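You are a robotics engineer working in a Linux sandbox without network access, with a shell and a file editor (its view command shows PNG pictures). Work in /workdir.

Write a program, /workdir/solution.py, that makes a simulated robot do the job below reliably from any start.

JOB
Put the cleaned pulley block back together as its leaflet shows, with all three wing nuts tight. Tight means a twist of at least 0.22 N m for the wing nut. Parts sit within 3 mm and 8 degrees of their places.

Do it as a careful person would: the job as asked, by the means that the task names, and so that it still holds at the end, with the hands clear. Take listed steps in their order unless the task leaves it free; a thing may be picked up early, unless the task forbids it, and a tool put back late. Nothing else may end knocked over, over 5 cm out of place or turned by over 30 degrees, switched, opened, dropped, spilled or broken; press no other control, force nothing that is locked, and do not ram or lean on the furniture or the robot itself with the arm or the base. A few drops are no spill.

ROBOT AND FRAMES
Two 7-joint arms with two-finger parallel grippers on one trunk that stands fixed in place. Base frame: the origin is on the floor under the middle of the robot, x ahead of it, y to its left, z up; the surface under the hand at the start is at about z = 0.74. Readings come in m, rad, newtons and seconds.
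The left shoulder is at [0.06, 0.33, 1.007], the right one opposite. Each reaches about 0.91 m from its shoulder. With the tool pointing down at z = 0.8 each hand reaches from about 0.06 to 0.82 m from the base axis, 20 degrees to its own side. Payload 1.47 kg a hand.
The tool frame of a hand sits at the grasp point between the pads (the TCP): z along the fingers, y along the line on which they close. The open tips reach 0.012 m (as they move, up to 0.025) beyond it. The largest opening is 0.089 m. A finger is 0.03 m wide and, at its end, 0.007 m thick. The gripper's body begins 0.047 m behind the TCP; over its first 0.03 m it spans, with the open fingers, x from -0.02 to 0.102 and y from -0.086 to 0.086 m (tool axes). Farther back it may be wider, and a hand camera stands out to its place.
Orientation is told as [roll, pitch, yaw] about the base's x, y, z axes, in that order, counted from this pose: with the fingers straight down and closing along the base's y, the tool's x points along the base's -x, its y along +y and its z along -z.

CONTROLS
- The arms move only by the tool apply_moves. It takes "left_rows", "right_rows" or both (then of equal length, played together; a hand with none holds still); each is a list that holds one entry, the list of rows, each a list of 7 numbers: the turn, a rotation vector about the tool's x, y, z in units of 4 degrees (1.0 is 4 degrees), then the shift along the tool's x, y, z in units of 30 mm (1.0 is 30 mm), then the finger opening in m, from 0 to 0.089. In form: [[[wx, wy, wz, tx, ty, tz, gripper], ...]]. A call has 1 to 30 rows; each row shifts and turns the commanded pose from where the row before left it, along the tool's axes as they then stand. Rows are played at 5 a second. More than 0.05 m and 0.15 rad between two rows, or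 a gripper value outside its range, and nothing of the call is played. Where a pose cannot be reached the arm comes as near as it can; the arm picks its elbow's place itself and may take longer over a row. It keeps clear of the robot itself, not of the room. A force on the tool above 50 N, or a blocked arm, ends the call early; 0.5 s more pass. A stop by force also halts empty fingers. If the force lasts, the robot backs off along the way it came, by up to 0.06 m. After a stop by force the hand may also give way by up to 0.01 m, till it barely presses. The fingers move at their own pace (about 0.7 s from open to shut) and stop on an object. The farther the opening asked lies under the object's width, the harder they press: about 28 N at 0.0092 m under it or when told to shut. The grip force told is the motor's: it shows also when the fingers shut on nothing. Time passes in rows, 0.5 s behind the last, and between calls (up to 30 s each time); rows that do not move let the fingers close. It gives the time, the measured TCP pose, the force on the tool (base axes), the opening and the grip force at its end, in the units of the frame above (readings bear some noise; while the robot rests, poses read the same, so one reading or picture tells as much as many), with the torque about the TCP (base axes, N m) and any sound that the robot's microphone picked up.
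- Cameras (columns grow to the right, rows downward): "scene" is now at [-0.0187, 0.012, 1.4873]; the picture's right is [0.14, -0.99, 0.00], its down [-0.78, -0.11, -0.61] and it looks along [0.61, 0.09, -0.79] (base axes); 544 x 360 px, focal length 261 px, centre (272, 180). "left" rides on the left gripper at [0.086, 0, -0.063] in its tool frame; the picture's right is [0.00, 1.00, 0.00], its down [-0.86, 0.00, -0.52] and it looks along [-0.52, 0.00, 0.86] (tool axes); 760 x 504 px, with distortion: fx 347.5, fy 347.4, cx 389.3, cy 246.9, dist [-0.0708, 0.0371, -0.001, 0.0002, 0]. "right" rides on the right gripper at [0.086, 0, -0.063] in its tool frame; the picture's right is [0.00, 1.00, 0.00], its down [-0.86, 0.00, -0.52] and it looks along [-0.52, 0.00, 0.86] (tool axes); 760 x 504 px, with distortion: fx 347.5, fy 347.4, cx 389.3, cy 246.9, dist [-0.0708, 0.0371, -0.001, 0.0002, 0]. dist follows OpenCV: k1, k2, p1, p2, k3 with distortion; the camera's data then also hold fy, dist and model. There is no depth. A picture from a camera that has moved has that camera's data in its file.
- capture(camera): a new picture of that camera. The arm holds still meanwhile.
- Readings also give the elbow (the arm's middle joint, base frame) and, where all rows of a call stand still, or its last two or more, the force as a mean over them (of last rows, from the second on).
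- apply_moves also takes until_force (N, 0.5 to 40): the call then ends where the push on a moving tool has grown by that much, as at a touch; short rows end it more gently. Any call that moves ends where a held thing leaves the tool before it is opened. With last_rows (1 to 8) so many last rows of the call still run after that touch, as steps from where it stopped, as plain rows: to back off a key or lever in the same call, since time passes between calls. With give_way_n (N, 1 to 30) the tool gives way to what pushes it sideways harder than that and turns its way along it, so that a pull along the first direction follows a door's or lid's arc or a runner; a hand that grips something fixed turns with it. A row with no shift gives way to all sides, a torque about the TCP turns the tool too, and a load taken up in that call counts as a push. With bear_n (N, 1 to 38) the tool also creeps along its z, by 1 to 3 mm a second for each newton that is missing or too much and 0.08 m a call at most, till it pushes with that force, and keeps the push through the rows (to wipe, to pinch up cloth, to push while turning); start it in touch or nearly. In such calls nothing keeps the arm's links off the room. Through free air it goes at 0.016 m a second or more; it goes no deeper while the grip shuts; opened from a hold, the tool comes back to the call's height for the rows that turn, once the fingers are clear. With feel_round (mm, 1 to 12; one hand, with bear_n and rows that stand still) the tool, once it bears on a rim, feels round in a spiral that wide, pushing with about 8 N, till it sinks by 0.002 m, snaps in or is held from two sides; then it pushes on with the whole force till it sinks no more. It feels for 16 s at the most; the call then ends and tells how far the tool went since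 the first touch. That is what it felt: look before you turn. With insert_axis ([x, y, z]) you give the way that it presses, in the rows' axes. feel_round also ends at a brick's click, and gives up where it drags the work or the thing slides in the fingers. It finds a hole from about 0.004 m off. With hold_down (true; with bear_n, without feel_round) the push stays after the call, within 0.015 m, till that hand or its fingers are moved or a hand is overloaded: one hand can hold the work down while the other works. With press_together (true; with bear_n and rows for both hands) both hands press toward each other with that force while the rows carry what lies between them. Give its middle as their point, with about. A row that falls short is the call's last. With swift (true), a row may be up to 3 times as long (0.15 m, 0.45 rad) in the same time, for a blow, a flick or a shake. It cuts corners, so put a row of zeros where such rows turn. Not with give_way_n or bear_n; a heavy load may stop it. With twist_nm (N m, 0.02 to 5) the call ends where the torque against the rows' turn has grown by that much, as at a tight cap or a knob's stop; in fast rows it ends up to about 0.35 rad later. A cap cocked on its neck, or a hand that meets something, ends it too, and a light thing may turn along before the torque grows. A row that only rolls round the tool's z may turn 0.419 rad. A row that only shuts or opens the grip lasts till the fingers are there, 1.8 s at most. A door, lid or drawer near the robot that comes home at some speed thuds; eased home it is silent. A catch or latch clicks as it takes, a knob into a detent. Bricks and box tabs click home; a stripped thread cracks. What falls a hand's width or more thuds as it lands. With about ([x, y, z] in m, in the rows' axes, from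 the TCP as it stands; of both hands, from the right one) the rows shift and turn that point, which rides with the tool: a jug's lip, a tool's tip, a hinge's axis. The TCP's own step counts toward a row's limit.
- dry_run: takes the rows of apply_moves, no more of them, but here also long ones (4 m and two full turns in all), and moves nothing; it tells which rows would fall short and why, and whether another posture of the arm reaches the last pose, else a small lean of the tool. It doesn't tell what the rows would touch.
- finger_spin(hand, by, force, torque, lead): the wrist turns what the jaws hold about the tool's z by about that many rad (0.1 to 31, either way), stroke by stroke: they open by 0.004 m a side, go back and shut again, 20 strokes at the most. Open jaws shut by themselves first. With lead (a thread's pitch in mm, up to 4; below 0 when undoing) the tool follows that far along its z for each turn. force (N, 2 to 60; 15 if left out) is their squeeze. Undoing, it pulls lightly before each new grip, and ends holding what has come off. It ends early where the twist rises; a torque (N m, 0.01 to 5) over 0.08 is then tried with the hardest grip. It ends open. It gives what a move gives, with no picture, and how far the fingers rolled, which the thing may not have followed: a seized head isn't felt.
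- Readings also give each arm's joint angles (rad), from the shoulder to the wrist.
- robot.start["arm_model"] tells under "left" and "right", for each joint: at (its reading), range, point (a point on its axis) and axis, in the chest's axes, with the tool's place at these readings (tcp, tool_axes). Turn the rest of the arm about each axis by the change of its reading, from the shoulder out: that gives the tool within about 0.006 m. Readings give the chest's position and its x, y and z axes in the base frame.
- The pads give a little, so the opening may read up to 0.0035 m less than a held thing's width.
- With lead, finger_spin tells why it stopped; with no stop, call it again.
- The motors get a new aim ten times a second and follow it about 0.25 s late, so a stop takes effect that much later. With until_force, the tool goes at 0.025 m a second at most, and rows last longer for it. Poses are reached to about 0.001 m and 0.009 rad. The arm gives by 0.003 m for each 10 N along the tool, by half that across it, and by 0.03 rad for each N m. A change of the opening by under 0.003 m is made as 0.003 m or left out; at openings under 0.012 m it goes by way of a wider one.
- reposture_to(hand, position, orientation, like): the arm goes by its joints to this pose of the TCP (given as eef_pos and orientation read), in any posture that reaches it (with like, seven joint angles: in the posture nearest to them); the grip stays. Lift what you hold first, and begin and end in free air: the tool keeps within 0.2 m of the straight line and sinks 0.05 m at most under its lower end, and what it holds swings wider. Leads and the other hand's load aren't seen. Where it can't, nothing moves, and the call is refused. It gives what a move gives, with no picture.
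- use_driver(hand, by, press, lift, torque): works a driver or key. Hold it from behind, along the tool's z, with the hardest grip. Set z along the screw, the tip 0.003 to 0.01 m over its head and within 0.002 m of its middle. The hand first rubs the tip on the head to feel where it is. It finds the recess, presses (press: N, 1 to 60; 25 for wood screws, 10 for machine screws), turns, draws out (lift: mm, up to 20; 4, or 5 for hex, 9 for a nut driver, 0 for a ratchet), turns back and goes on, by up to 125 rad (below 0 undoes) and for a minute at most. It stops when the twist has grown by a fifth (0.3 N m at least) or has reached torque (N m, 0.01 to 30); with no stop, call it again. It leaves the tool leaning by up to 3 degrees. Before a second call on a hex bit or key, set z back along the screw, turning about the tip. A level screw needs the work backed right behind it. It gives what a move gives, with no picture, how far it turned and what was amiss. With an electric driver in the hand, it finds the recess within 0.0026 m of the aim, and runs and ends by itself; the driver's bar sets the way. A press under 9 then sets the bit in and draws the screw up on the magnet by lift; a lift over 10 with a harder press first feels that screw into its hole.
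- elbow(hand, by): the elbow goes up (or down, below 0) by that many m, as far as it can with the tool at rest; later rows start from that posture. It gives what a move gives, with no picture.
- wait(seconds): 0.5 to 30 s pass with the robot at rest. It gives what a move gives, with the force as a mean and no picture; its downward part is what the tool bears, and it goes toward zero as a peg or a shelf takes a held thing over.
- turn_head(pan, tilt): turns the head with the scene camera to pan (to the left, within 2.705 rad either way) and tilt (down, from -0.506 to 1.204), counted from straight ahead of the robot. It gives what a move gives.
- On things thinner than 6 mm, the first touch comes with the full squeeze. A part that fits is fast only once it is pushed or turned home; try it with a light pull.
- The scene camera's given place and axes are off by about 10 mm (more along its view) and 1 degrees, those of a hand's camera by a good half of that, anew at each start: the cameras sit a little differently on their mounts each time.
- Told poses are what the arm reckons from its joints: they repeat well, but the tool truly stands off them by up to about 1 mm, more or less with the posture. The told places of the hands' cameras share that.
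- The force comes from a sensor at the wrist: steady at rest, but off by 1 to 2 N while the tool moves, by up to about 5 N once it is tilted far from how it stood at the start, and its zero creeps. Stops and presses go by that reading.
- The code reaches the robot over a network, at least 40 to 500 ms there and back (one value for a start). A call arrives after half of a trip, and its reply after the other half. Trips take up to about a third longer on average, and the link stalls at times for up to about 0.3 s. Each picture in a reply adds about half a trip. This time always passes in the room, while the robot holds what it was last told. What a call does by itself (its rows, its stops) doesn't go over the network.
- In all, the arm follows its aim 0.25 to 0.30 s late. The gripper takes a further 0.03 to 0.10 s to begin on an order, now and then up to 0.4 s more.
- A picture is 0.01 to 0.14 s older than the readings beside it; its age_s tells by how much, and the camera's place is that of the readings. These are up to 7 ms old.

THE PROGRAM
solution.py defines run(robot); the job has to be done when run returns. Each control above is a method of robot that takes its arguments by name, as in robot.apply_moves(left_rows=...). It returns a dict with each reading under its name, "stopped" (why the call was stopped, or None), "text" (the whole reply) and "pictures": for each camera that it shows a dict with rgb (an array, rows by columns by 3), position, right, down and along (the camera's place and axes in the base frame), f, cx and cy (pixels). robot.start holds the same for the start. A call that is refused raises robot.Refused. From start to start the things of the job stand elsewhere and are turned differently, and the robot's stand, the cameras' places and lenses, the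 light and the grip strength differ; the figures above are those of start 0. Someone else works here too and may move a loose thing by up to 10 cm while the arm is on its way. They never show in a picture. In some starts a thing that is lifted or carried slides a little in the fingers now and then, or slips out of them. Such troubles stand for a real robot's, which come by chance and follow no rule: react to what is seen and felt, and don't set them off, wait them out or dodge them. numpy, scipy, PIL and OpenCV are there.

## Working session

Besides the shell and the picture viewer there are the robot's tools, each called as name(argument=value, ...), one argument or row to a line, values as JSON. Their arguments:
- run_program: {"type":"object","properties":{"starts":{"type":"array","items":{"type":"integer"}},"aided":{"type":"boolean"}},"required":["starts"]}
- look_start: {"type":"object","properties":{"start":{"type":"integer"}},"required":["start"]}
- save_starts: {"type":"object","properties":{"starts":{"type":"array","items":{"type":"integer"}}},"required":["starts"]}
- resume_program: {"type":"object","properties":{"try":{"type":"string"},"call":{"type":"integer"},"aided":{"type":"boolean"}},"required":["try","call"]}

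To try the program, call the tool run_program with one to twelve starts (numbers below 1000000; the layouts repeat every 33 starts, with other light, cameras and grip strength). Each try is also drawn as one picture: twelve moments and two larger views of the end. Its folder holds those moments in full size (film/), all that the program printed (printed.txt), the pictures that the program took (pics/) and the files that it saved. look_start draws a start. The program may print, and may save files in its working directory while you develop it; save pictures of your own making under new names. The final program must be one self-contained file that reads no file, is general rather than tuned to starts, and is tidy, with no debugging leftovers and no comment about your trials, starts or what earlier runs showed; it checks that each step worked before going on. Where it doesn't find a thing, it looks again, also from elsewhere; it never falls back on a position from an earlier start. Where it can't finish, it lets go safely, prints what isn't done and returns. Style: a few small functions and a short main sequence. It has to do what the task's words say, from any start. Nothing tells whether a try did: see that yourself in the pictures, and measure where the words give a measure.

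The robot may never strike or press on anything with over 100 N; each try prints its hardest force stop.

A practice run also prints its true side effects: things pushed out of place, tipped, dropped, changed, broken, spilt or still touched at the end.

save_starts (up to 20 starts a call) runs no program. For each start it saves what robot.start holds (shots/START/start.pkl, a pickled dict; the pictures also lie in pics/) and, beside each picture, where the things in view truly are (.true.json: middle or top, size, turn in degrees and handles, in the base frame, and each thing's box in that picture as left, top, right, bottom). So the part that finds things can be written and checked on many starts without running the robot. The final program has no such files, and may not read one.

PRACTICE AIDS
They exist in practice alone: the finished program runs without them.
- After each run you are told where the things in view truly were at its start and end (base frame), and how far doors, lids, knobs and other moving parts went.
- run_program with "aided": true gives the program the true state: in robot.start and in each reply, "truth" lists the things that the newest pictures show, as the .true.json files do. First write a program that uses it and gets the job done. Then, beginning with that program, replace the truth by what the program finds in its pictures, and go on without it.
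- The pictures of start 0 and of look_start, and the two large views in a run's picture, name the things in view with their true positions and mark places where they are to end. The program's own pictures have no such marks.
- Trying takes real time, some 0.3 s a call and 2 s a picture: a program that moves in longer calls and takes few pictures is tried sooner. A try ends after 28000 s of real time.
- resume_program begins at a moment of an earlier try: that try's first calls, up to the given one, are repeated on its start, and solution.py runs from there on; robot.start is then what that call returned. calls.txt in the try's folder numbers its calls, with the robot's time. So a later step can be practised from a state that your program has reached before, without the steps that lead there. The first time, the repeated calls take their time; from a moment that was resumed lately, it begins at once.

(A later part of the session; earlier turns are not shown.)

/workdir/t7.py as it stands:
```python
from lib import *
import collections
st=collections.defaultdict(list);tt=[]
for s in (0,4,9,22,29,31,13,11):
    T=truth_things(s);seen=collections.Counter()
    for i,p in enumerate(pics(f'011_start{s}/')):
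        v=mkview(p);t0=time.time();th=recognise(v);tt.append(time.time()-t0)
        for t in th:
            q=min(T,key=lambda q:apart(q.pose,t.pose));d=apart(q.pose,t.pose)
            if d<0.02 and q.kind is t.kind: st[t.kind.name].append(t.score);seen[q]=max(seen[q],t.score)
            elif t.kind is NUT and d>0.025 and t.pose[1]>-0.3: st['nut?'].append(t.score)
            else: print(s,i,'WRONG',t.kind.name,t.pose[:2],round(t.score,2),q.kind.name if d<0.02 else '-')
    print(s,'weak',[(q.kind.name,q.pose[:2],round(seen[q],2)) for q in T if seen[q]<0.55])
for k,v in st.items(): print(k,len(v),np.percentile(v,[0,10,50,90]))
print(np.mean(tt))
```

```bash
cd /workdir && ls && wc -l src/*.py lib.py exp1.py t7.py && cat src/a_parts.py src/b_vision.py
```

```text
__pycache__
cal0.py
cam.py
dev.py
exp1.py
lg
lib.py
m0.npy
meas.py
meas2.py
ov.py
pics
rect.py
runs
sheet.py
shots
solution.py
src
start0
t1.py
t2.py
t3.py
t4.py
t5.py
t6.py
t7.py
tab.py
tab2.py
tdet.out
tdet.py
v
  127 src/a_parts.py
  165 src/b_vision.py
  164 src/c_arm.py
   99 src/d_bench.py
  103 src/e_job.py
   58 lib.py
   62 exp1.py
   15 t7.py
  793 total
"""Puts the pulley block together as its leaflet shows and tightens the three wing nuts.

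Lengths are in metres, except the sizes in the parts list, which are in millimetres.
A pose of a part is (x, y, height of its underside, yaw).
"""
from dataclasses import dataclass
from itertools import product

import cv2
import numpy as np
from numpy.lib.stride_tricks import sliding_window_view
from scipy.ndimage import distance_transform_edt, map_coordinates
from scipy.optimize import least_squares
from scipy.spatial.transform import Rotation

MM = 0.001
TABLE = 0.74
PIN_PITCH = 55 * MM
PIN_HEIGHT = 60 * MM


class Trouble(Exception):
    """A step has not worked."""


def heading(yaw):
    return np.array([np.cos(yaw), np.sin(yaw), 0.0])


def turn_z(yaw):
    return np.column_stack([heading(yaw), heading(yaw + np.pi / 2), [0, 0, 1]])


def wrap(angle, period=2 * np.pi):
    return (angle + period / 2) % period - period / 2


def placed(points, pose):
    return points @ turn_z(pose[3]).T + pose[:3]


def apart(a, b):
    return np.hypot(a[0] - b[0], a[1] - b[1])


# ---------------------------------------------------------------- the parts

def outline(discs):
    """Evenly spaced points on the convex hull of discs (x, y, radius), and their normals."""
    discs = np.array(discs, float) * MM
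    angles = np.linspace(0, 2 * np.pi, 721)
    normals = np.column_stack([np.cos(angles), np.sin(angles)])
    outer = discs[np.argmax(normals @ discs[:, :2].T + discs[:, 2], axis=1)]
    points = outer[:, :2] + normals * outer[:, 2:]
    run = np.r_[0, np.cumsum(np.linalg.norm(np.diff(points, axis=0), axis=1))]
    at = np.linspace(0, run[-1], int(np.clip(run[-1] / (1.5 * MM), 28, 110)), endpoint=False)
    return [np.column_stack([np.interp(at, run, c) for c in a.T]) for a in (points, normals)]


class Kind:
    """A kind of part: how it looks from above and where the fingers take it.

    solids: (discs, lowest height that shows its colour, top); holes: (x, radius, top).
    symmetry: the turn after which it looks the same, 0 if it is round.
    lies_at: height of its underside over the table; tips: of the fingertips over its underside.
    """

    def __init__(self, name, colour, solids, holes=(), symmetry=0.0, width=0, tips=3, grip_at=0,
                 lies_at=0):
        self.name, self.colour, self.symmetry = name, colour, symmetry
        self.width, self.tips, self.grip_at = width * MM, tips * MM, grip_at * MM
        self.lies_at = TABLE + lies_at * MM
        self.outlines = [outline(discs) for discs, _, _ in solids]
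        self.top = solids[0][2] * MM
        self.radius = max(np.linalg.norm(xy, axis=1).max() for xy, _ in self.outlines)
        self.area = sum(cv2.contourArea(xy.astype(np.float32)) for xy, _ in self.outlines)
        edges = []
        for (xy, normals), (_, low, top) in zip(self.outlines, solids):
            outside = [(xy @ n.T - (p * n).sum(1)).max(1) > 0.2 * MM
                       for p, n in self.outlines if p is not xy]
            edge = np.c_[xy, normals, np.tile([low * MM, top * MM], (len(xy), 1))]
            edges.append(edge[np.all(outside + [np.ones(len(xy))], axis=0)])
        for x, radius, top in holes:
            xy, normals = outline([(x, 0, radius)])
            edges.append(np.c_[xy, -normals, np.full(xy.shape, top * MM)])
        self.edges = np.vstack(edges)

    def rim(self, eye):
        """The points of the outline that show from eye (in the part's axes), and their normals."""
        xy, normals, heights = np.hsplit(self.edges, 3)
        facing = ((eye[:2] - xy) * normals).sum(1) > 0
        return np.c_[xy, np.where(facing, *heights.T)], np.pad(normals, ((0, 0), (0, 1)))


RHOMBUS = [(-55, 0, 13.75), (0, 0, 29.75), (55, 0, 13.75)]
HOOK_BOW = [(11, 0, 5.3), (20.6, 0, 5.4), (42.3, -15.7, 7.3), (51, -17.7, 7.7), (61.5, -15.7, 7.8),
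            (68.1, -9.3, 8), (70.5, 0, 8), (68.6, 9, 7), (63.1, 16.5, 5.8), (54.8, 19.7, 4.8),
            (46.5, 19.7, 4.2), (41, 19.8, 2.5)]

CHEEK = Kind("cheek plate", "red", [(RHOMBUS, 0.5, 5)], symmetry=np.pi, width=12, tips=22)
PINS = Kind("pins", "grey", [([(x, 0, 3.1)], 60, 60) for x in (0, -55, 55)], symmetry=np.pi)
COLLAR = Kind("collar", "grey", [([(0, 0, 9.7)], 12, 12)], [(0, 4.6, 12)], width=20)
SPACER = Kind("spacer", "black", [([(0, 0, 7.9)], 0, 18)], width=16)
BUSH = Kind("bush", "yellow", [([(0, 0, 9.4)], 0, 18)], [(0, 6.4, 18)], width=19)
SHEAVE = Kind("sheave", "grey", [([(0, 0, 27.6)], 2, 17)], [(0, 10, 17)], width=56, tips=2)
HOOK = Kind("hook", "yellow", [([(0, 0, 12)], 0, 16)] + [
    (pair, 8, 8) for pair in zip(HOOK_BOW, HOOK_BOW[1:])], [(0, 4.5, 16)], symmetry=2 * np.pi,
    width=24, tips=2.5)
MIDDLE = Kind("middle plate", "grey", [([(0, 0, 29.9), (82, 0, 10.8)], 4, 4)],
              [(0, 6.4, 4), (55, 4.5, 4), (82, 5.4, 4)], symmetry=2 * np.pi, width=60, tips=-2.5,
              grip_at=9, lies_at=14)
COVER = Kind("cover plate", "red", [(RHOMBUS, 0.5, 5)], [(-55, 4.5, 5), (0, 6.4, 5), (55, 4.5, 5)],
             symmetry=np.pi, width=60, tips=-2.5, lies_at=14)
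WASHER = Kind("washer", "grey", [([(0, 0, 10.9)], 2, 2)], [(0, 4.6, 2)], width=22, tips=-3,
              lies_at=15)
NUT = Kind("wing nut", "grey", [([(0, 0, 6.3)], 9, 9)] + [
    ([(9 * s, 0, 1.7), (15 * s, 0, 1.7)], 16.5, 16.5) for s in (-1, 1)], [(0, 4, 9)],
    symmetry=np.pi, width=14, tips=2)
KINDS = [CHEEK, COLLAR, SPACER, BUSH, SHEAVE, HOOK, MIDDLE, COVER, WASHER, NUT]


@dataclass(eq=False)
class Thing:
    kind: Kind
    pose: np.ndarray
    score: float


# ---------------------------------------------------------------- seeing

def colour_layers(rgb):
    """How red, yellow, grey and black each pixel is: 0 on bare wood, about 1 or more on a part."""
    image = cv2.GaussianBlur(rgb.astype(np.float32), (0, 0), 0.7) + 1
    small = cv2.resize(image, None, fx=1 / 8, fy=1 / 8, interpolation=cv2.INTER_AREA)
    hue, light = np.log(small[..., [0, 2]] / small[..., [1]]), small.mean(2)
    warm = (np.abs(hue - [0.14, -0.27]) < [0.16, 0.2]).all(2) & (light > 0.6 * np.median(light))
    warm |= warm.sum() < 50
    wood = np.linalg.norm(hue - np.median(hue[warm], axis=0), axis=2) < 0.08
    wood = (wood & (light > 0.55 * np.median(light[warm])))[..., None].astype(np.float32)
    local = cv2.GaussianBlur(small * wood, (0, 0), 5) + 1e-3 * np.median(small[warm], axis=0)
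    local /= cv2.GaussianBlur(wood, (0, 0), 5)[..., None] + 1e-3
    r, g, b = np.moveaxis(image / cv2.resize(local, image.shape[1::-1]), 2, 0)
    return {"red": (r - g) / 0.35, "yellow": (g - b) / 0.3, "grey": (b - r) / 0.22,
            "black": (0.7 - np.maximum(r, b)) / 0.35}


class View:
    """A hand camera's picture; mount corrects the camera's told place and axes."""

    def __init__(self, picture, mount):
        self.layers = colour_layers(picture["rgb"])
        axes = np.column_stack([picture[k] for k in ("right", "down", "along")])
        self.told_axes = Rotation.from_matrix(axes).as_matrix()
        self.told_eye = np.array(picture["position"])
        self.focal = np.array([picture["f"], picture.get("fy", picture["f"])])
        self.middle = np.array([picture["cx"], picture["cy"]])
        self.distortion = picture.get("dist", np.zeros(5))
        self.layers["clear"] = np.pad(np.ones(np.array(picture["rgb"].shape[:2]) - 6, np.float32), 3)
        self.remount(mount)

    def remount(self, mount):
        self.eye = self.told_eye + self.told_axes @ mount[:3]
        self.axes = self.told_axes @ Rotation.from_rotvec(mount[3:]).as_matrix()

    def project(self, points):
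        local = (points - self.eye) @ self.axes
        x, y = (np.clip(local[..., i] / np.maximum(local[..., 2], MM), -2, 2) for i in (0, 1))
        k1, k2, p1, p2, k3 = self.distortion
        r = x * x + y * y
        bulge = 1 + r * (k1 + r * (k2 + r * k3))
        return np.stack([x * bulge + 2 * p1 * x * y + p2 * (r + 2 * x * x),
                         y * bulge + 2 * p2 * x * y + p1 * (r + 2 * y * y)],
                        -1) * self.focal + self.middle

    def slide(self, points, z):
        """Where the lines of sight through points meet the height z."""
        return self.eye + (points - self.eye) * (z - self.eye[2]) / (points[..., 2:] - self.eye[2])

    def hide(self, points):
        """Marks what lies behind a convex body as not seen."""
        hull = cv2.convexHull(self.project(points).astype(np.int32))
        cv2.fillConvexPoly(self.layers["clear"], hull, 0)

    def sample(self, points, *names):
        """The named layers where a grid of points shows."""
        pixels = self.project(points).astype(np.float32)
        return [cv2.remap(self.layers[name], pixels, None, cv2.INTER_LINEAR) for name in names]


def level_grid(xs, ys, z):
    return np.stack(np.meshgrid(xs, ys, z), -1)[:, :, 0]


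def match(view, kind, pose, reach, turn=np.pi):
    """The pose within reach and turn at which the picture's edges run most like the part's."""
    cell = np.clip(kind.radius / 40, 0.6 * MM, 2 * MM) if kind is not PINS else 0.5 * MM
    steps, half, top = int(reach / cell), int((kind.radius + 0.03) / cell), pose[2] + kind.top
    span = np.arange(-half - steps, half + steps + 1) * cell
    layer, clear = view.sample(level_grid(pose[0] + span, pose[1] + span, top), kind.colour, "clear")
    slope = np.stack(np.gradient(cv2.GaussianBlur(layer, (0, 0), 0.8))[::-1])
    slope *= (cv2.erode(clear, np.ones((3, 3))) > 0.99) / np.hypot(np.hypot(*slope), 0.07)
    windows = sliding_window_view(slope, (2 * steps + 1,) * 2, axis=(1, 2))
    step = 1.5 * cell / kind.radius
    count = int(min(turn, kind.symmetry / 2) / step + 0.5)
    fits = []
    for yaw in pose[3] + step * np.arange(-count, count + 1):
        points, normals = kind.rim(turn_z(-yaw) @ (view.eye - pose[:3]))
        points = view.slide(placed(points, np.r_[pose[:3], yaw]), top)[:, :2] - pose[:2]
        column, row = (np.round(points / cell).astype(int) + half).clip(0, 2 * half).T
        inward = (-turn_z(yaw) @ normals.T)[:2].astype(np.float32) / len(points)
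        _, score, _, at = cv2.minMaxLoc(np.tensordot(inward, windows[:, row, column]))
        fits.append(Thing(kind, np.r_[pose[:2] + (np.array(at) - steps) * cell, pose[2], yaw], score))
    return max(fits, key=lambda thing: thing.score)


def find_edges(view, kind, pose, reach):
    """Looks within reach pixels for the part's outline.

    Returns the share of its visible length that was found, and a function that gives the
    distances in pixels between these edges and the outline at any pose.
    """
    points, normals = kind.rim(turn_z(-pose[3]) @ (view.eye - pose[:3]))
    pixels = view.project(placed(points, pose))
    along = view.project(placed(points + np.cross([0, 0, 1e-4], normals), pose)) - pixels
    out = along[:, ::-1] * [-1, 1] / np.linalg.norm(along, axis=1, keepdims=True)
    steps = np.arange(-reach - 1, reach + 1.01, 0.125)
    lines = (pixels[:, None] + steps[:, None] * out[:, None]).T[::-1]
    profile = map_coordinates(view.layers[kind.colour], lines, order=1, mode="nearest").T
    visible = map_coordinates(view.layers["clear"], lines, order=0).min(0) > 0
    fall = profile[:, :-16] - profile[:, 16:]
    at = fall.argmax(1)
    found = visible & (fall.max(1) > 0.12) & (at > 0) & (at < fall.shape[1] - 1)
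    edges = pixels + steps[at + 8, None] * out

    def misses(other):
        return ((view.project(placed(points[found], other)) - edges[found]) * out[found]).sum(1)

    return found.sum() / max(visible.sum(), 0.3 * len(points)), misses


def refine(views, kind, pose, free=2, reaches=(5, 2.5)):
    """Fits the outline to the edges in all views, by its yaw and its first free coordinates.

    The score is the share of the outline that agrees.
    """
    ways = np.diag([1, 1, 1, 1 / kind.radius])[[*range(free)] + [3] * bool(kind.symmetry)] * MM
    for reach in reaches:
        shares, misses = zip(*(find_edges(view, kind, pose, reach) for view in views))
        if min(shares) < 0.15:
            return Thing(kind, pose, 0.0)
        fit = least_squares(lambda x: np.concatenate([f(pose + x @ ways) for f in misses]),
                            np.zeros(len(ways)), loss="cauchy", f_scale=reach / 5)
        pose = pose + fit.x @ ways
    return Thing(kind, pose, np.mean(shares) * np.mean(np.abs(fit.fun) < 1))


def solve_mount(views, poses):
    """The camera's mounting error and the cheek plate's pose that fit all these views of it.

    poses holds where each view, as mounted so far, shows the plate.
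    """
    found = [find_edges(view, CHEEK, pose, 2.5)[1] for view, pose in zip(views, poses)]

    def plate(x):
        return np.insert(poses[0][[0, 1, 3]] + x[6:9] * MM, 2, TABLE)

    def misses(x):
        for view in views:
            view.remount(x[:6] * MM)
        return np.concatenate([f(plate(x)) for f in found]) + x[9]

    fit = least_squares(misses, least_squares(misses, np.zeros(10)).x, loss="cauchy", f_scale=0.4)
    if np.median(np.abs(fit.fun)) > 0.6:
        raise Trouble("the views of the cheek plate disagree")
    return fit.x[:6] * MM, plate(fit.x)


def strongest(view, colour, point, radius):
    span = np.linspace(-radius, radius, 9)
    return view.sample(level_grid(point[0] + span, point[1] + span, point[2]), colour)[0].max()


def plausible(view, thing):
    """Tells apart the kinds that have much the same outline."""
    if thing.kind in (CHEEK, COVER):
        tips = placed(np.array([(x, 0, PIN_HEIGHT) for x in (-PIN_PITCH, 0, PIN_PITCH)]), thing.pose)
        pinned = min(strongest(view, "grey", tip, 7 * MM) for tip in tips) > 0.8
        return pinned == (thing.kind is CHEEK)
    if thing.kind in (COLLAR, WASHER):
        deep = strongest(view, "black", thing.pose[:3] + [0, 0, thing.kind.top], 2 * MM) > 0.45
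        return deep == (thing.kind is COLLAR)
    return True
```

```bash
cd /workdir && cat src/c_arm.py src/d_bench.py src/e_job.py
```

```text
# ---------------------------------------------------------------- the arms

DOWNWARD = np.diag([-1.0, 1.0, -1.0])
CAMERA = np.array([0.086, 0.0, -0.063])
CAMERA_AXES = np.array([[0, 1, 0], [-0.8557, 0, -0.5174], [-0.5174, 0, 0.8557]])
WIDE_OPEN = 0.088
TRAVEL_HEIGHT = 0.86


def tool_axes(pose):
    return Rotation.from_euler("yz", [pose[4], pose[3]]).as_matrix() @ DOWNWARD


def on_tool(points, pose):
    return points @ tool_axes(pose).T + pose[:3]


def tip_depth(opening):
    """How far the fingertips reach beyond the TCP; they swing on an arc."""
    return np.sqrt(0.0595 ** 2 - (opening / 2 - 0.0078) ** 2) - 0.034


def raised(pose, by):
    return pose + by * np.eye(len(pose))[2]


class Arm:
    """An arm with its gripper and camera.

    Its pose is (x, y, z, yaw, lean) of the TCP; a lean turns the tool about the line on which the
    jaws close and lifts the camera. Yaw is not wrapped, as the wrist can't turn all the way round.
    """

    def __init__(self, robot, side):
        self.robot, self.side = robot, side
        self.sign = 1 if side == "left" else -1
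        self.shoulder = np.array(robot.start["chest position"]) + [0.06, 0.33 * self.sign, 0]
        self.mount, self.bias, self.opening = np.zeros(6), np.zeros(3), WIDE_OPEN
        self.read(robot.start)
        self.adopt_reading()

    def read(self, reply):
        self.axes = Rotation.from_euler("xyz", reply[f"{self.side}_orientation"]).as_matrix()
        self.axes = self.axes @ DOWNWARD
        self.place = reply[f"{self.side}_eef_pos"] + self.bias
        self.width = reply[f"{self.side}_grip_width"]
        self.squeeze = reply[f"{self.side}_grip_force"]
        self.force = np.array(reply[f"{self.side}_force"])
        self.moment = np.array(reply[f"{self.side}_moment"])
        self.joints = np.array(reply[f"{self.side}_joint angles"])
        self.stopped = reply.get("stopped")

    def measured(self):
        _, lean, yaw = Rotation.from_matrix(self.axes @ DOWNWARD).as_euler("xyz")
        return self.within_turn(np.r_[self.place, yaw, lean])

    def adopt_reading(self):
        self.pose, self.aim_axes = self.measured(), self.axes

    def facing(self, pose):
        """The yaw at which the wrist is in the middle of its range."""
        return np.arctan2(*(pose[:2] - self.shoulder[:2])[::-1]) + self.sign * np.pi

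    def within_turn(self, pose):
        return np.r_[pose[:3], self.facing(pose) + wrap(pose[3] - self.facing(pose)), pose[4]]

    def reaches(self, pose):
        along = tool_axes(pose)[:, 2]
        flange = pose[:3] - 0.2467 * along - self.shoulder
        depth = flange @ along
        stretch = np.hypot(np.sqrt(flange @ flange - depth ** 2) - 0.076, depth)
        return 0.24 < stretch < 0.643 and abs(pose[3] - self.facing(pose)) < np.radians(164)

    def above(self, pose):
        """The pose at travel height, drawn in as far as the arm's reach demands."""
        high = raised(pose, max(TRAVEL_HEIGHT - pose[2], 0))
        inward = np.r_[heading(self.facing(pose)), 0, 0]
        drawn = (high + inward * by for by in np.arange(0, 0.06, 0.005))
        return next(filter(self.reaches, drawn), high)

    def rows(self, poses):
        rows, place, axes = [], self.pose[:3], self.aim_axes
        for pose in poses:
            turn = Rotation.from_matrix(axes.T @ tool_axes(pose)).as_rotvec() / np.radians(4)
            rows.append(np.r_[turn, axes.T @ (pose[:3] - place) / 0.03, self.opening].tolist())
            place, axes = pose[:3], tool_axes(pose)
        return rows

    def play(self, poses, **options):
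        """Goes through poses, one a row, and keeps track of the pose that the arm aims at."""
        for part in np.split(poses, range(30, len(poses), 30)):
            way = np.vstack([self.pose, part])
            self.read(self.robot.apply_moves(**{f"{self.side}_rows": [self.rows(part)]}, **options))
            self.pose = way[-1]
            if self.stopped:
                way = np.linspace(way[:-1], way[1:], 100).reshape(-1, 5)
                off = (way - self.measured()) * [1, 1, 1, 0.05, 0.05]
                self.pose = way[np.argmin(np.linalg.norm(off, axis=1))]
            self.aim_axes = tool_axes(self.pose)
            askew = Rotation.from_matrix(self.axes @ self.aim_axes.T).as_rotvec()
            off = self.place - self.pose[:3]
            self.dbg = np.r_[off, askew] * 1e3
            if np.linalg.norm(askew) > 0.03 or np.linalg.norm(off) > 0.004:
                self.adopt_reading()
            elif not self.stopped and np.array_equal(part[-1], poses[-1]):
                self.pose = self.pose + 0.6 * np.r_[off, 0, 0]
                self.aim_axes = Rotation.from_rotvec(0.3 * askew).as_matrix() @ self.aim_axes
            if self.stopped:
                return

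    def move(self, *goals, rest=0):
        """Moves through free air from goal to goal, easing in and out."""
        poses = [self.pose]
        for goal in goals:
            change = goal - poses[-1]
            if np.abs(change).max() < 1e-6 and goal is not goals[-1]:
                continue
            size = max(np.linalg.norm(change[:3]) / 0.045, np.abs(change[3:]).sum() / 0.135)
            shares = np.r_[0.3, 0.7, np.ones(max(int(size), 1) - 1), 0.7, 0.3]
            poses += list(poses[-1] + np.outer(np.cumsum(shares) / shares.sum(), change))
        self.play(np.array(poses[1:] + poses[-1:] * rest))
        if self.stopped or np.linalg.norm(self.place - goals[-1][:3]) > 0.004:
            raise Trouble(f"the {self.side} arm has not got where it was sent")

    def lift_elbow(self):
        """Brings the elbow back over the line from shoulder to wrist, if it has wandered off."""
        if abs(self.joints[2]) > 1.0:
            self.move(raised(self.pose, max(0.95 - self.pose[2], 0)))
            facing = self.facing(self.pose)
            like = [np.pi - self.sign * facing, self.joints[1], 0, self.joints[3], 0,
                    self.joints[5], self.sign * (self.pose[3] - facing)]
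            try:
                self.read(self.robot.reposture_to(
                    hand=self.side, position=self.pose[:3].tolist(), like=like,
                    orientation=[0, self.pose[4], wrap(self.pose[3])]))
            except self.robot.Refused:
                return
            self.adopt_reading()

    def feel(self, goal, force, speed=0.015):
        """Moves slowly toward goal; tells whether the tool has touched something on the way."""
        count = int(np.linalg.norm(goal[:3] - self.pose[:3]) / (0.2 * speed)) + 1
        self.play(np.linspace(self.pose, goal, count + 1)[1:], until_force=force)
        return bool(self.stopped)

    def grip(self, opening):
        self.opening = float(np.clip(opening, 0, WIDE_OPEN))
        self.play(np.array([self.pose] * 2))

    def view(self, picture=None, slack=2 * MM):
        """A picture of the hand's camera, with the fingers masked."""
        picture = picture or self.robot.capture(camera=self.side)["pictures"][self.side]
        view = View(picture, self.mount)
        error = view.told_eye - view.told_axes @ CAMERA_AXES @ CAMERA - self.place
        self.bias, self.place = self.bias + 0.3 * error, self.place + 0.3 * error
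        inner, tip = self.width / 2 - slack, tip_depth(self.width) + slack
        for side in (1, -1):
            finger = [(x, side * y, z) for x in (-0.014 - slack, 0.014 + slack) for y, z in (
                (inner, tip), (inner + 0.008 + 2 * slack, tip), (inner, -0.05),
                (inner + 0.045, -0.04))]
            view.hide(on_tool(np.array(finger), self.measured()))
        return view


# ---------------------------------------------------------------- the bench

CELL = 2 * MM
XS, YS = np.arange(0.14, 1.0, CELL), np.arange(-0.6, 0.8, CELL)
GRID = level_grid(XS, YS, TABLE + 0.01)
COLOURS = ("red", "yellow", "grey", "black")
BODY = np.array([(x, side * y, z) for side in (1, -1) for x, y, z in (
    (0.02, 0.04, 0.025), (-0.02, 0.04, 0.025), (0.02, 0.075, -0.05), (-0.02, 0.075, -0.05),
    (0.07, 0.05, -0.05), (0.11, 0.03, -0.05), (0.11, 0.03, -0.09), (-0.05, 0.03, -0.1),
    (0.06, 0.06, -0.2), (-0.06, 0.06, -0.2))])


def cells(points):
    return np.round((points[..., :2] - [XS[0], YS[0]]) / CELL).astype(np.int32)


def gap_at(gaps, points):
    column, row = np.moveaxis(cells(points).clip(0, [len(XS) - 1, len(YS) - 1]), -1, 0)
    return gaps[row, column]


def disc(radius):
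    return cv2.getStructuringElement(cv2.MORPH_ELLIPSE, (2 * round(radius / CELL) + 1,) * 2)


def footprint(thing, margin):
    mask = np.zeros((len(YS), len(XS)), np.uint8)
    for xy, _ in thing.kind.outlines:
        cv2.fillConvexPoly(mask, cells(placed(np.pad(xy, ((0, 0), (0, 1))), thing.pose)), 1)
    return cv2.dilate(mask, disc(margin)) > 0


def recognise(view):
    """The parts that show well in a view."""
    clear, *layers = view.sample(GRID, "clear", *COLOURS)
    steep = np.linalg.norm(GRID[..., :2] - view.eye[:2], axis=2) < 1.25 * (view.eye[2] - TABLE)
    masks, things = (np.array(layers) > 0.55) & (clear > 0.99), []
    for colour, mask in zip(COLOURS, masks.astype(np.uint8)):
        mask = cv2.morphologyEx(mask, cv2.MORPH_CLOSE, np.ones((3, 3)))
        count, labels, stats, centres = cv2.connectedComponentsWithStats(mask)
        for i in range(1, count):
            column, row = np.round(centres[i]).astype(int)
            area = stats[i, cv2.CC_STAT_AREA] * CELL ** 2
            kinds = [k for k in KINDS if k.colour == colour and 0.4 < area / k.area < 3]
            if not kinds or not steep[row, column]:
                continue
            blob = (labels == i).astype(np.uint8)
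            around = cv2.dilate(blob, disc(6 * MM)) > cv2.dilate(blob, disc(2 * MM))
            if masks[:3].any(0)[around].mean() > 0.45 or clear[around].mean() < 0.8:
                continue
            fits = [match(view, k, np.r_[view.slide(GRID[row, column], k.lies_at + k.top)[:2],
                                         k.lies_at, 0], max(0.008, 0.6 * k.radius)) for k in kinds]
            fits = [fit for fit in fits if fit.score > 0.3 and plausible(view, fit)]
            things += sorted(fits, key=lambda thing: thing.score)[-1:]
    return things


class Bench:
    """The loose parts that have been seen, and a map of where the table is bare."""

    def __init__(self):
        self.things = []
        self.bare = np.zeros((len(YS), len(XS)), bool)
        self.tall_gaps = np.zeros(self.bare.shape)

    def chart(self, view):
        """Adds the bare wood that a view shows; whatever large patch is left counts as tall."""
        clear, *colours = view.sample(GRID, "clear", *COLOURS)
        wood = (clear > 0.99) & (np.max(colours, axis=0) < 0.45)
        self.bare |= cv2.morphologyEx(wood.astype(np.uint8), cv2.MORPH_OPEN, disc(4 * MM)) > 0
        tall = cv2.morphologyEx((~self.bare).astype(np.uint8), cv2.MORPH_OPEN, disc(0.04)) > 0
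        self.tall_gaps = distance_transform_edt(~(tall & (XS > 0.4))) * CELL

    def clears(self, pose):
        """Whether a hand at pose keeps off the tall things."""
        points = on_tool(BODY, pose)
        return ((gap_at(self.tall_gaps, points) > 0.004) | (points[:, 2] > TABLE + 0.29)).all()

    def gaps(self, ignored=None):
        """The distance of each cell from the nearest thing on the table."""
        bare = self.bare | footprint(ignored, 8 * MM) if ignored else self.bare.copy()
        for thing in self.things:
            if thing is not ignored:
                bare &= ~footprint(thing, 0)
        return distance_transform_edt(bare) * CELL

    def free_spot(self, points, yaws, near):
        """The pose near a place at which points have the most bare table around them."""
        gaps = self.gaps()
        spots = np.array([(x, y, TABLE, yaw) for x in np.arange(0.3, 0.56, 0.01)
                          for y in np.arange(-0.15, 0.151, 0.01) + near[1] for yaw in yaws])
        return max(spots, key=lambda spot: min(gap_at(gaps, placed(points, spot)).min(), 0.05)
                   - 0.05 * apart(spot, near))

    def remove(self, thing):
        self.things.remove(thing)
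        self.bare |= footprint(thing, 8 * MM)


# ---------------------------------------------------------------- the job

LOOK_HEIGHT = 0.21
LOOK_LEAN = np.radians(20)
LEANS = np.radians([0, 15, 25, 35, 45, 55, -15, -25])


@dataclass
class Hold:
    """How a part sits in a hand: its pose as seen from the upright hand, and the hand's lean."""
    kind: Kind
    offset: np.ndarray
    lean: float

    @classmethod
    def planned(cls, kind, turn, lean, tips):
        contact = np.array([-np.sign(lean) * 0.007, 0, tip_depth(kind.width)])
        contact = on_tool(contact, np.r_[0, 0, 0, 0, lean])
        rise = tips + 0.004 * abs(np.sin(lean))
        return cls(kind, np.r_[contact - turn_z(turn) @ [kind.grip_at, 0, rise], turn], lean)

    def hand(self, pose):
        yaw = pose[3] - self.offset[3]
        return np.r_[pose[:3] - turn_z(yaw) @ self.offset[:3], yaw, self.lean]

    def part(self, hand):
        return np.r_[placed(self.offset[:3], hand), hand[3] + self.offset[3]]


class Job:
    def __init__(self, robot):
        self.arms = [Arm(robot, "left"), Arm(robot, "right")]
        self.bench = Bench()
        self.block = None
        for arm in self.arms:
            self.bench.chart(arm.view(robot.start["pictures"][arm.side], slack=8 * MM))

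    def allows(self, arm, pose):
        return arm.reaches(pose) and self.bench.clears(pose)

    def park(self, arm):
        goal = np.array([0.42, 0.44 * arm.sign, 1.02, arm.sign * np.pi / 2, 0])
        if np.abs(arm.pose - goal).max() > 0.01:
            self.travel(arm, goal, alone=False)

    def travel(self, arm, goal, alone=True):
        """Takes a hand up, over and down to goal, with the other hand out of its way."""
        if alone:
            self.park(self.arms[arm is self.arms[0]])
        route = [arm.above(arm.pose), arm.above(goal)]
        if not all(self.allows(arm, pose) for pose in np.linspace(*route, 20)[1:-1]):
            middle = np.mean(route, axis=0)[:3].clip(max=[0.45, 0.35, 2])
            route[1:1] = [np.r_[middle, pose[3:]] for pose in route]
        arm.move(*route, goal, rest=1)

    def look(self, arm, point, yaw, height=LOOK_HEIGHT):
        """A view of a point of the table, from as nearly straight above as can be."""
        inward = heading(arm.facing(point))
        for back, turn, lean in product((0, 0.03, 0.06, 0.1, 0.15), np.radians(
                [0, 30, -30, 60, -60, 90, -90, 135, -135, 180]), np.radians([20, 35, 50, 0])):
            eye = np.r_[point[:2], TABLE + height] + back * inward
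            axes = tool_axes(np.r_[eye, yaw + turn, lean])
            pose = arm.within_turn(np.r_[eye - axes @ CAMERA, yaw + turn, lean])
            right, down, along = CAMERA_AXES @ axes.T @ (np.r_[point[:2], TABLE] - eye)
            if -0.4 < down / along < 0.12 and abs(right / along) < 0.7 and self.allows(arm, pose):
                self.travel(arm, pose)
                return arm.view()
        raise Trouble("found no pose to look from")

    def calibrate(self, arm, pose):
        """Works out the camera's mounting error from views of the cheek plate all round."""
        views, poses = [], []
        for i, turn in enumerate(np.radians([-140, -100, -60, -20, 20, 60, 100, 140]) * arm.sign):
            yaw = arm.facing(pose) + turn
            aside = heading(yaw + np.pi / 2) * (0, 0.06, 0, -0.06)[i % 4]
            views.append(self.look(arm, pose[:3] + aside, yaw, (0.2, 0.28)[i % 2]))
            rough = match(views[-1], CHEEK, pose, 0.03, 0.2)
            poses.append(refine(views[-1:], CHEEK, rough.pose, 3, (8, 5, 2.5)).pose)
        arm.mount, pose = solve_mount(views, poses)
        return pose

    def plan_grasp(self, thing):
        """The arm and the hold that take a thing with the least lean and room for the fingers."""
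        kind, gaps, plans = thing.kind, self.bench.gaps(thing), []
        turns = np.radians([0, 180] if kind.symmetry else np.arange(0, 360, 15))
        if kind is WASHER:
            turns = np.radians([0, 180, 12, -12, 168, 192])
        reach = kind.width / 2 + 0.013
        fingers = np.array([(x, y * s, 0.02) for x in (-0.014, 0, 0.014)
                            for y in (reach - 0.007, reach) for s in (1, -1)])
        for arm, turn, lean in product(self.arms, turns, LEANS):
            hold = Hold.planned(kind, turn, lean, kind.tips)
            hand = arm.within_turn(hold.hand(thing.pose))
            if self.allows(arm, hand) and self.allows(arm, raised(hand, 0.035)):
                room = gap_at(gaps, on_tool(fingers, hand)).min()
                cost = (abs(lean) + (lean != 0) + 50 * max(0.012 - room, 0)
                        + apart(hand, arm.shoulder) + 0.03 * abs(abs(hand[3]) - np.pi / 2))
                plans.append((cost, arm, hold))
        if not plans:
            raise Trouble(f"no hand reaches the {kind.name}")
        return min(plans, key=lambda plan: plan[0])[1:]
```

```bash
cd /workdir && cat lib.py exp1.py t7.py solution.py
```

```text
"""dev loader"""
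import glob,pickle,json,time,sys,os
for _f in sorted(glob.glob('/workdir/src/*.py')): exec(compile(open(_f).read(),_f,'exec'))
np.set_printoptions(precision=2,suppress=True,linewidth=200)
NM={'red pinned cheek plate':CHEEK,'grooved sheave':SHEAVE,'brass bush':BUSH,'tall black spacer':SPACER,'short silver collar':COLLAR,'yellow hook':HOOK,'grey middle plate':MIDDLE,'red cover plate':COVER,'wide washer':WASHER,'wing nut':NUT}
def truth_things(s):
    T={}
    for c in('scene','left','right'):
        for t in json.load(open(f'/workdir/shots/{s}/pics/000_{c}.true.json'))['things']: T[(t['name'],*t['centre'])]=t
    out=[]
    for t in T.values():
        k=NM[t['name']];yaw=np.radians(t['yaw']);p=np.r_[t['centre'][:2],k.lies_at,yaw]
        if k is HOOK: p[:3]+=heading(yaw)*0.0335;p[3]=yaw+np.pi
        if k is MIDDLE: p[:3]-=heading(yaw)*0.0315
        if k is WASHER: p[3]=yaw+np.pi/2
        out.append(Thing(k,p,1))
    return out
class Spy:
    def __init__(s,robot):
        s.robot=robot;s.start=robot.start;s.Refused=robot.Refused;s.n=0;s.f=open('log.txt','w');s.pics=open('pics.pkl','wb');s.np=0;s.last=robot.start
    def say(s,*a): print(f'[{s.n}]',*a,file=s.f,flush=True)
    def __getattr__(s,name):
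        fn=getattr(s.robot,name)
        def call(**kw):
            s.n+=1;r=fn(**kw)
            if name=='capture':
                p=dict(r['pictures'][kw['camera']]);p['png']=cv2.imencode('.png',p.pop('rgb')[...,::-1])[1];p.update(hand=kw['camera'],n=s.n,read={k:v for k,v in s.last.items() if k not in('pictures','truth')},truth=r.get('truth'))
                pickle.dump(p,s.pics);s.pics.flush();s.say('   pic',s.np);s.np+=1
            elif name!='dry_run':
                s.last=r;h='left' if 'left_rows' in kw or kw.get('hand')=='left' else 'right'
                rows=kw.get(h+'_rows');o={k:v for k,v in kw.items() if 'rows' not in k}
                s.say('   ',name[:5],h[0],len(rows[0]) if rows else '',o or '',r[h+'_eef_pos'],np.degrees(r[h+'_orientation']).round(1).tolist(),'F',r[h+'_force'],'M',r[h+'_moment'],'w',r[h+'_grip_width'],r[h+'_grip_force'],'q',np.round(r[h+'_joint angles'],2).tolist(),'t',r['time_s'],r['stopped'] or '',*[f'{k}={v}' for k,v in r.items() if 'sound' in k or 'microph' in k or 'heard' in k])
            return r
        return call
def pics(run):
    out=[];f=open(glob.glob(f'/workdir/runs/{run}*/pics.pkl')[0],'rb')
    while True:
        try: p=pickle.load(f)
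        except EOFError: return out
        out.append(p)
def rgb(p):
    if 'rgb' not in p: p['rgb']=cv2.imdecode(p['png'],1)[...,::-1].copy()
    return p['rgb']
def sheet(ims,cols,out='/workdir/v/a.png',scale=1):
    ims=[cv2.resize(i,None,fx=scale,fy=scale,interpolation=cv2.INTER_AREA) for i in ims]
    while len(ims)%cols: ims.append(np.zeros_like(ims[0]))
    cv2.imwrite(out,np.vstack([np.hstack(ims[i:i+cols]) for i in range(0,len(ims),cols)])[...,::-1])
def overlay(im,v,kind,pose,size=300,h=30):
    pts,_=kind.rim(turn_z(-pose[3])@(v.eye-pose[:3]));uv=v.project(placed(pts,pose));c=np.round(uv.mean(0)).astype(int)
    h=int(max(h,np.abs(uv-c).max()+8));sc=size/2/h
    im=cv2.warpAffine(im,np.array([[sc,0,-(c[0]-h)*sc],[0,sc,-(c[1]-h)*sc]]),(size,size),flags=cv2.INTER_CUBIC)
    for q in (uv-c+h)*sc: cv2.circle(im,tuple(np.round(q).astype(int)),1,(0,255,0),-1)
    return im
def mm(p): return np.round(np.r_[p[:3]*1e3,np.degrees(p[3:])],2)
class Fake:
    def __init__(s,start): s.start=start
def mkview(p,mount=np.zeros(6),slack=8*MM):
    rgb(p);a=Arm(Fake(p['read']),p['hand']);a.mount=mount;return a.view(p,slack)
import sys; sys.path.insert(0,'/workdir')
from lib import *
def pick(job,thing,say):
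    arm,hold=job.plan_grasp(thing);k=thing.kind
    arm.opening=WIDE_OPEN
    v=job.look(arm,placed(np.array([0.033*(k in(HOOK,MIDDLE)),0,0]),thing.pose),hold.hand(thing.pose)[3])
    a=match(v,k,thing.pose,0.015,0.3);b=refine([v],k,a.pose)
    say('seen',k.name,arm.side,'lean',np.degrees(hold.lean),mm(thing.pose),mm(a.pose),round(a.score,2),mm(b.pose),round(b.score,2))
    thing.pose=b.pose;hand=arm.within_turn(hold.hand(thing.pose))
    arm.opening=k.width+0.012
    job.travel(arm,raised(hand,0.045 if k is CHEEK else 0.03))
    say('dbg',arm.dbg);arm.feel(raised(hand,0.012),6,0.024);say('dbg',arm.dbg);t=arm.feel(hand,6,0.024);say('at grasp',t,mm(arm.measured()-hand))
    arm.grip(0);say('gripped',arm.width,mm(arm.measured()-hand))
    job.bench.remove(thing)
    arm.move(raised(arm.pose,0.035),rest=1)
    inhand(arm,hold,say)
    return arm,hold
def inhand(arm,hold,say):
    if hold.kind is CHEEK: return
    v=arm.view(slack=0.0005);e=hold.part(arm.measured());b=refine([v],hold.kind,e,2,(8,4,2.5))
    say('in hand',mm(np.r_[turn_z(-arm.pose[3])@(b.pose-e)[:3],b.pose[3]-e[3]]),round(b.score,2))
    return b.pose-e
def see_block(job,arm,hold,yaw,say):
    side=heading(yaw+np.pi/2)*(0.04+0.4*(hold.kind.radius if hold else 0))
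    point=min((job.block[:3]+s*side-0.012*heading(yaw) for s in(1,-1)),key=lambda p:abs(apart(p,arm.shoulder)-0.5))
    v=job.look(arm,point,yaw,0.24)
    a=match(v,PINS,job.block,0.008,0.1);b=refine([v],PINS,a.pose,2,(2.5,2));c=refine([v],CHEEK,job.block)
    say('block',mm(a.pose-job.block),round(a.score,2),mm(b.pose-job.block),round(b.score,2),'cheek',mm(c.pose-job.block),round(c.score,2))
    job.block=b.pose
def place(job,arm,hold,pin,level,say):
    k=hold.kind
    def hand_at(z):
        p=np.r_[placed(np.array([pin*PIN_PITCH,0,z]),job.block),job.block[3]+np.pi*(k is MIDDLE)]
        if k in (HOOK,MIDDLE): yaws=[p[3]]
        elif k.symmetry: yaws=[p[3],p[3]+np.pi]
        else: yaws=[p[3]+hold.offset[3],p[3]+hold.offset[3]+np.pi]
        return min((arm.within_turn(hold.hand(np.r_[p[:3],y])) for y in yaws),key=lambda h:abs(h[3]-arm.facing(h)))
    see_block(job,arm,hold,hand_at(0)[3],say)
    job.travel(arm,hand_at(0.075));inhand(arm,hold,say)
    say('dbg',arm.dbg);arm.feel(hand_at(0.064),4,0.015);say('dbg',arm.dbg);t=arm.feel(hand_at(0.052),4,0.012);say('entry',t,mm(arm.measured()-hand_at(0)))
    if not t: t=arm.feel(hand_at(level*MM-0.002),5,0.02);say('seat',t,level,mm(arm.measured()-hand_at(0)))
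    arm.grip(k.width+0.008);arm.move(hand_at(0.08));arm.lift_elbow()
def run(robot):
    spy=Spy(robot);say=spy.say;job=Job(spy);B=job.bench;B.things=truth_things(0)
    for arm,ys in zip(job.arms,((-0.02,0.16,0.34),(0,-0.18))):
        for y in ys:
            pose=np.array([0.58,y+arm.sign*0.086,0.98,arm.sign*np.pi/2,0]);job.travel(arm,pose);B.chart(arm.view(slack=8*MM))
    cv2.imwrite('map.png',(B.bare*150+(B.tall_gaps>0)*100).astype(np.uint8).T[::-1,::-1])
    cheek=[t for t in B.things if t.kind is CHEEK][0];arm,_=job.plan_grasp(cheek)
    cheek.pose=job.calibrate(arm,cheek.pose);say('mount',arm.side,arm.mount*1e3,mm(cheek.pose))
    arm,hold=pick(job,cheek,say)
    site=B.free_spot(np.array([(x,0,0) for x in np.arange(-0.08,0.12,0.02)]),np.radians([0,90,180,270]),np.array([0.43,0]));say('site',mm(site))
    hand=min((arm.within_turn(hold.hand(site+[0,0,0,t])) for t in(0,np.pi)),key=lambda h:abs(h[3]-arm.facing(h)))
    job.travel(arm,raised(hand,0.02));t=arm.feel(raised(hand,-0.003),4);say('down',t,mm(arm.measured()-hand));arm.grip(0.03);arm.move(raised(hand,0.05));arm.opening=WIDE_OPEN
    job.block=site
    for arm in job.arms:
        job.block=job.calibrate(arm,job.block);say('mount',arm.side,arm.mount*1e3,mm(job.block),arm.bias*1e3)
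    for k,pin,level in ((COLLAR,1,5),(SPACER,-1,5),(BUSH,0,5),(SHEAVE,0,5),(HOOK,1,17),(MIDDLE,0,23),(SPACER,-1,27),(BUSH,0,27),(SHEAVE,0,27)):
        thing=min((t for t in B.things if t.kind is k),key=lambda t:t.pose[0])
        arm,hold=pick(job,thing,say);place(job,arm,hold,pin,level,say)
    see_block(job,arm,None,arm.pose[3],say)
    pickle.dump((job.block,[(a.mount,a.bias) for a in job.arms],B.bare,B.tall_gaps,[(KINDS.index(t.kind),t.pose) for t in B.things]),open('state.pkl','wb'))
from lib import *
import collections
st=collections.defaultdict(list);tt=[]
for s in (0,4,9,22,29,31,13,11):
    T=truth_things(s);seen=collections.Counter()
    for i,p in enumerate(pics(f'011_start{s}/')):
        v=mkview(p);t0=time.time();th=recognise(v);tt.append(time.time()-t0)
        for t in th:
            q=min(T,key=lambda q:apart(q.pose,t.pose));d=apart(q.pose,t.pose)
            if d<0.02 and q.kind is t.kind: st[t.kind.name].append(t.score);seen[q]=max(seen[q],t.score)
            elif t.kind is NUT and d>0.025 and t.pose[1]>-0.3: st['nut?'].append(t.score)
            else: print(s,i,'WRONG',t.kind.name,t.pose[:2],round(t.score,2),q.kind.name if d<0.02 else '-')
    print(s,'weak',[(q.kind.name,q.pose[:2],round(seen[q],2)) for q in T if seen[q]<0.55])
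for k,v in st.items(): print(k,len(v),np.percentile(v,[0,10,50,90]))
print(np.mean(tt))
import sys; sys.path.insert(0,'/workdir')
from lib import *
def run(robot):
    spy=Spy(robot);say=spy.say;job=Job(spy);B=job.bench
    for arm,ys in zip(job.arms,((-0.04,0.13,0.30),(0.04,-0.13))):
        for i,y in enumerate(ys):
            for x in (0.46,0.64)[::1 if i%2==0 else -1]:
                pose=np.array([x,y+arm.sign*0.086,0.98,arm.sign*np.pi/2,0])
                say('ok',job.allows(arm,pose),arm.reaches(pose))
                while not arm.reaches(pose): pose[0]-=0.01
                job.travel(arm,pose);B.chart(arm.view(slack=8*MM))
```

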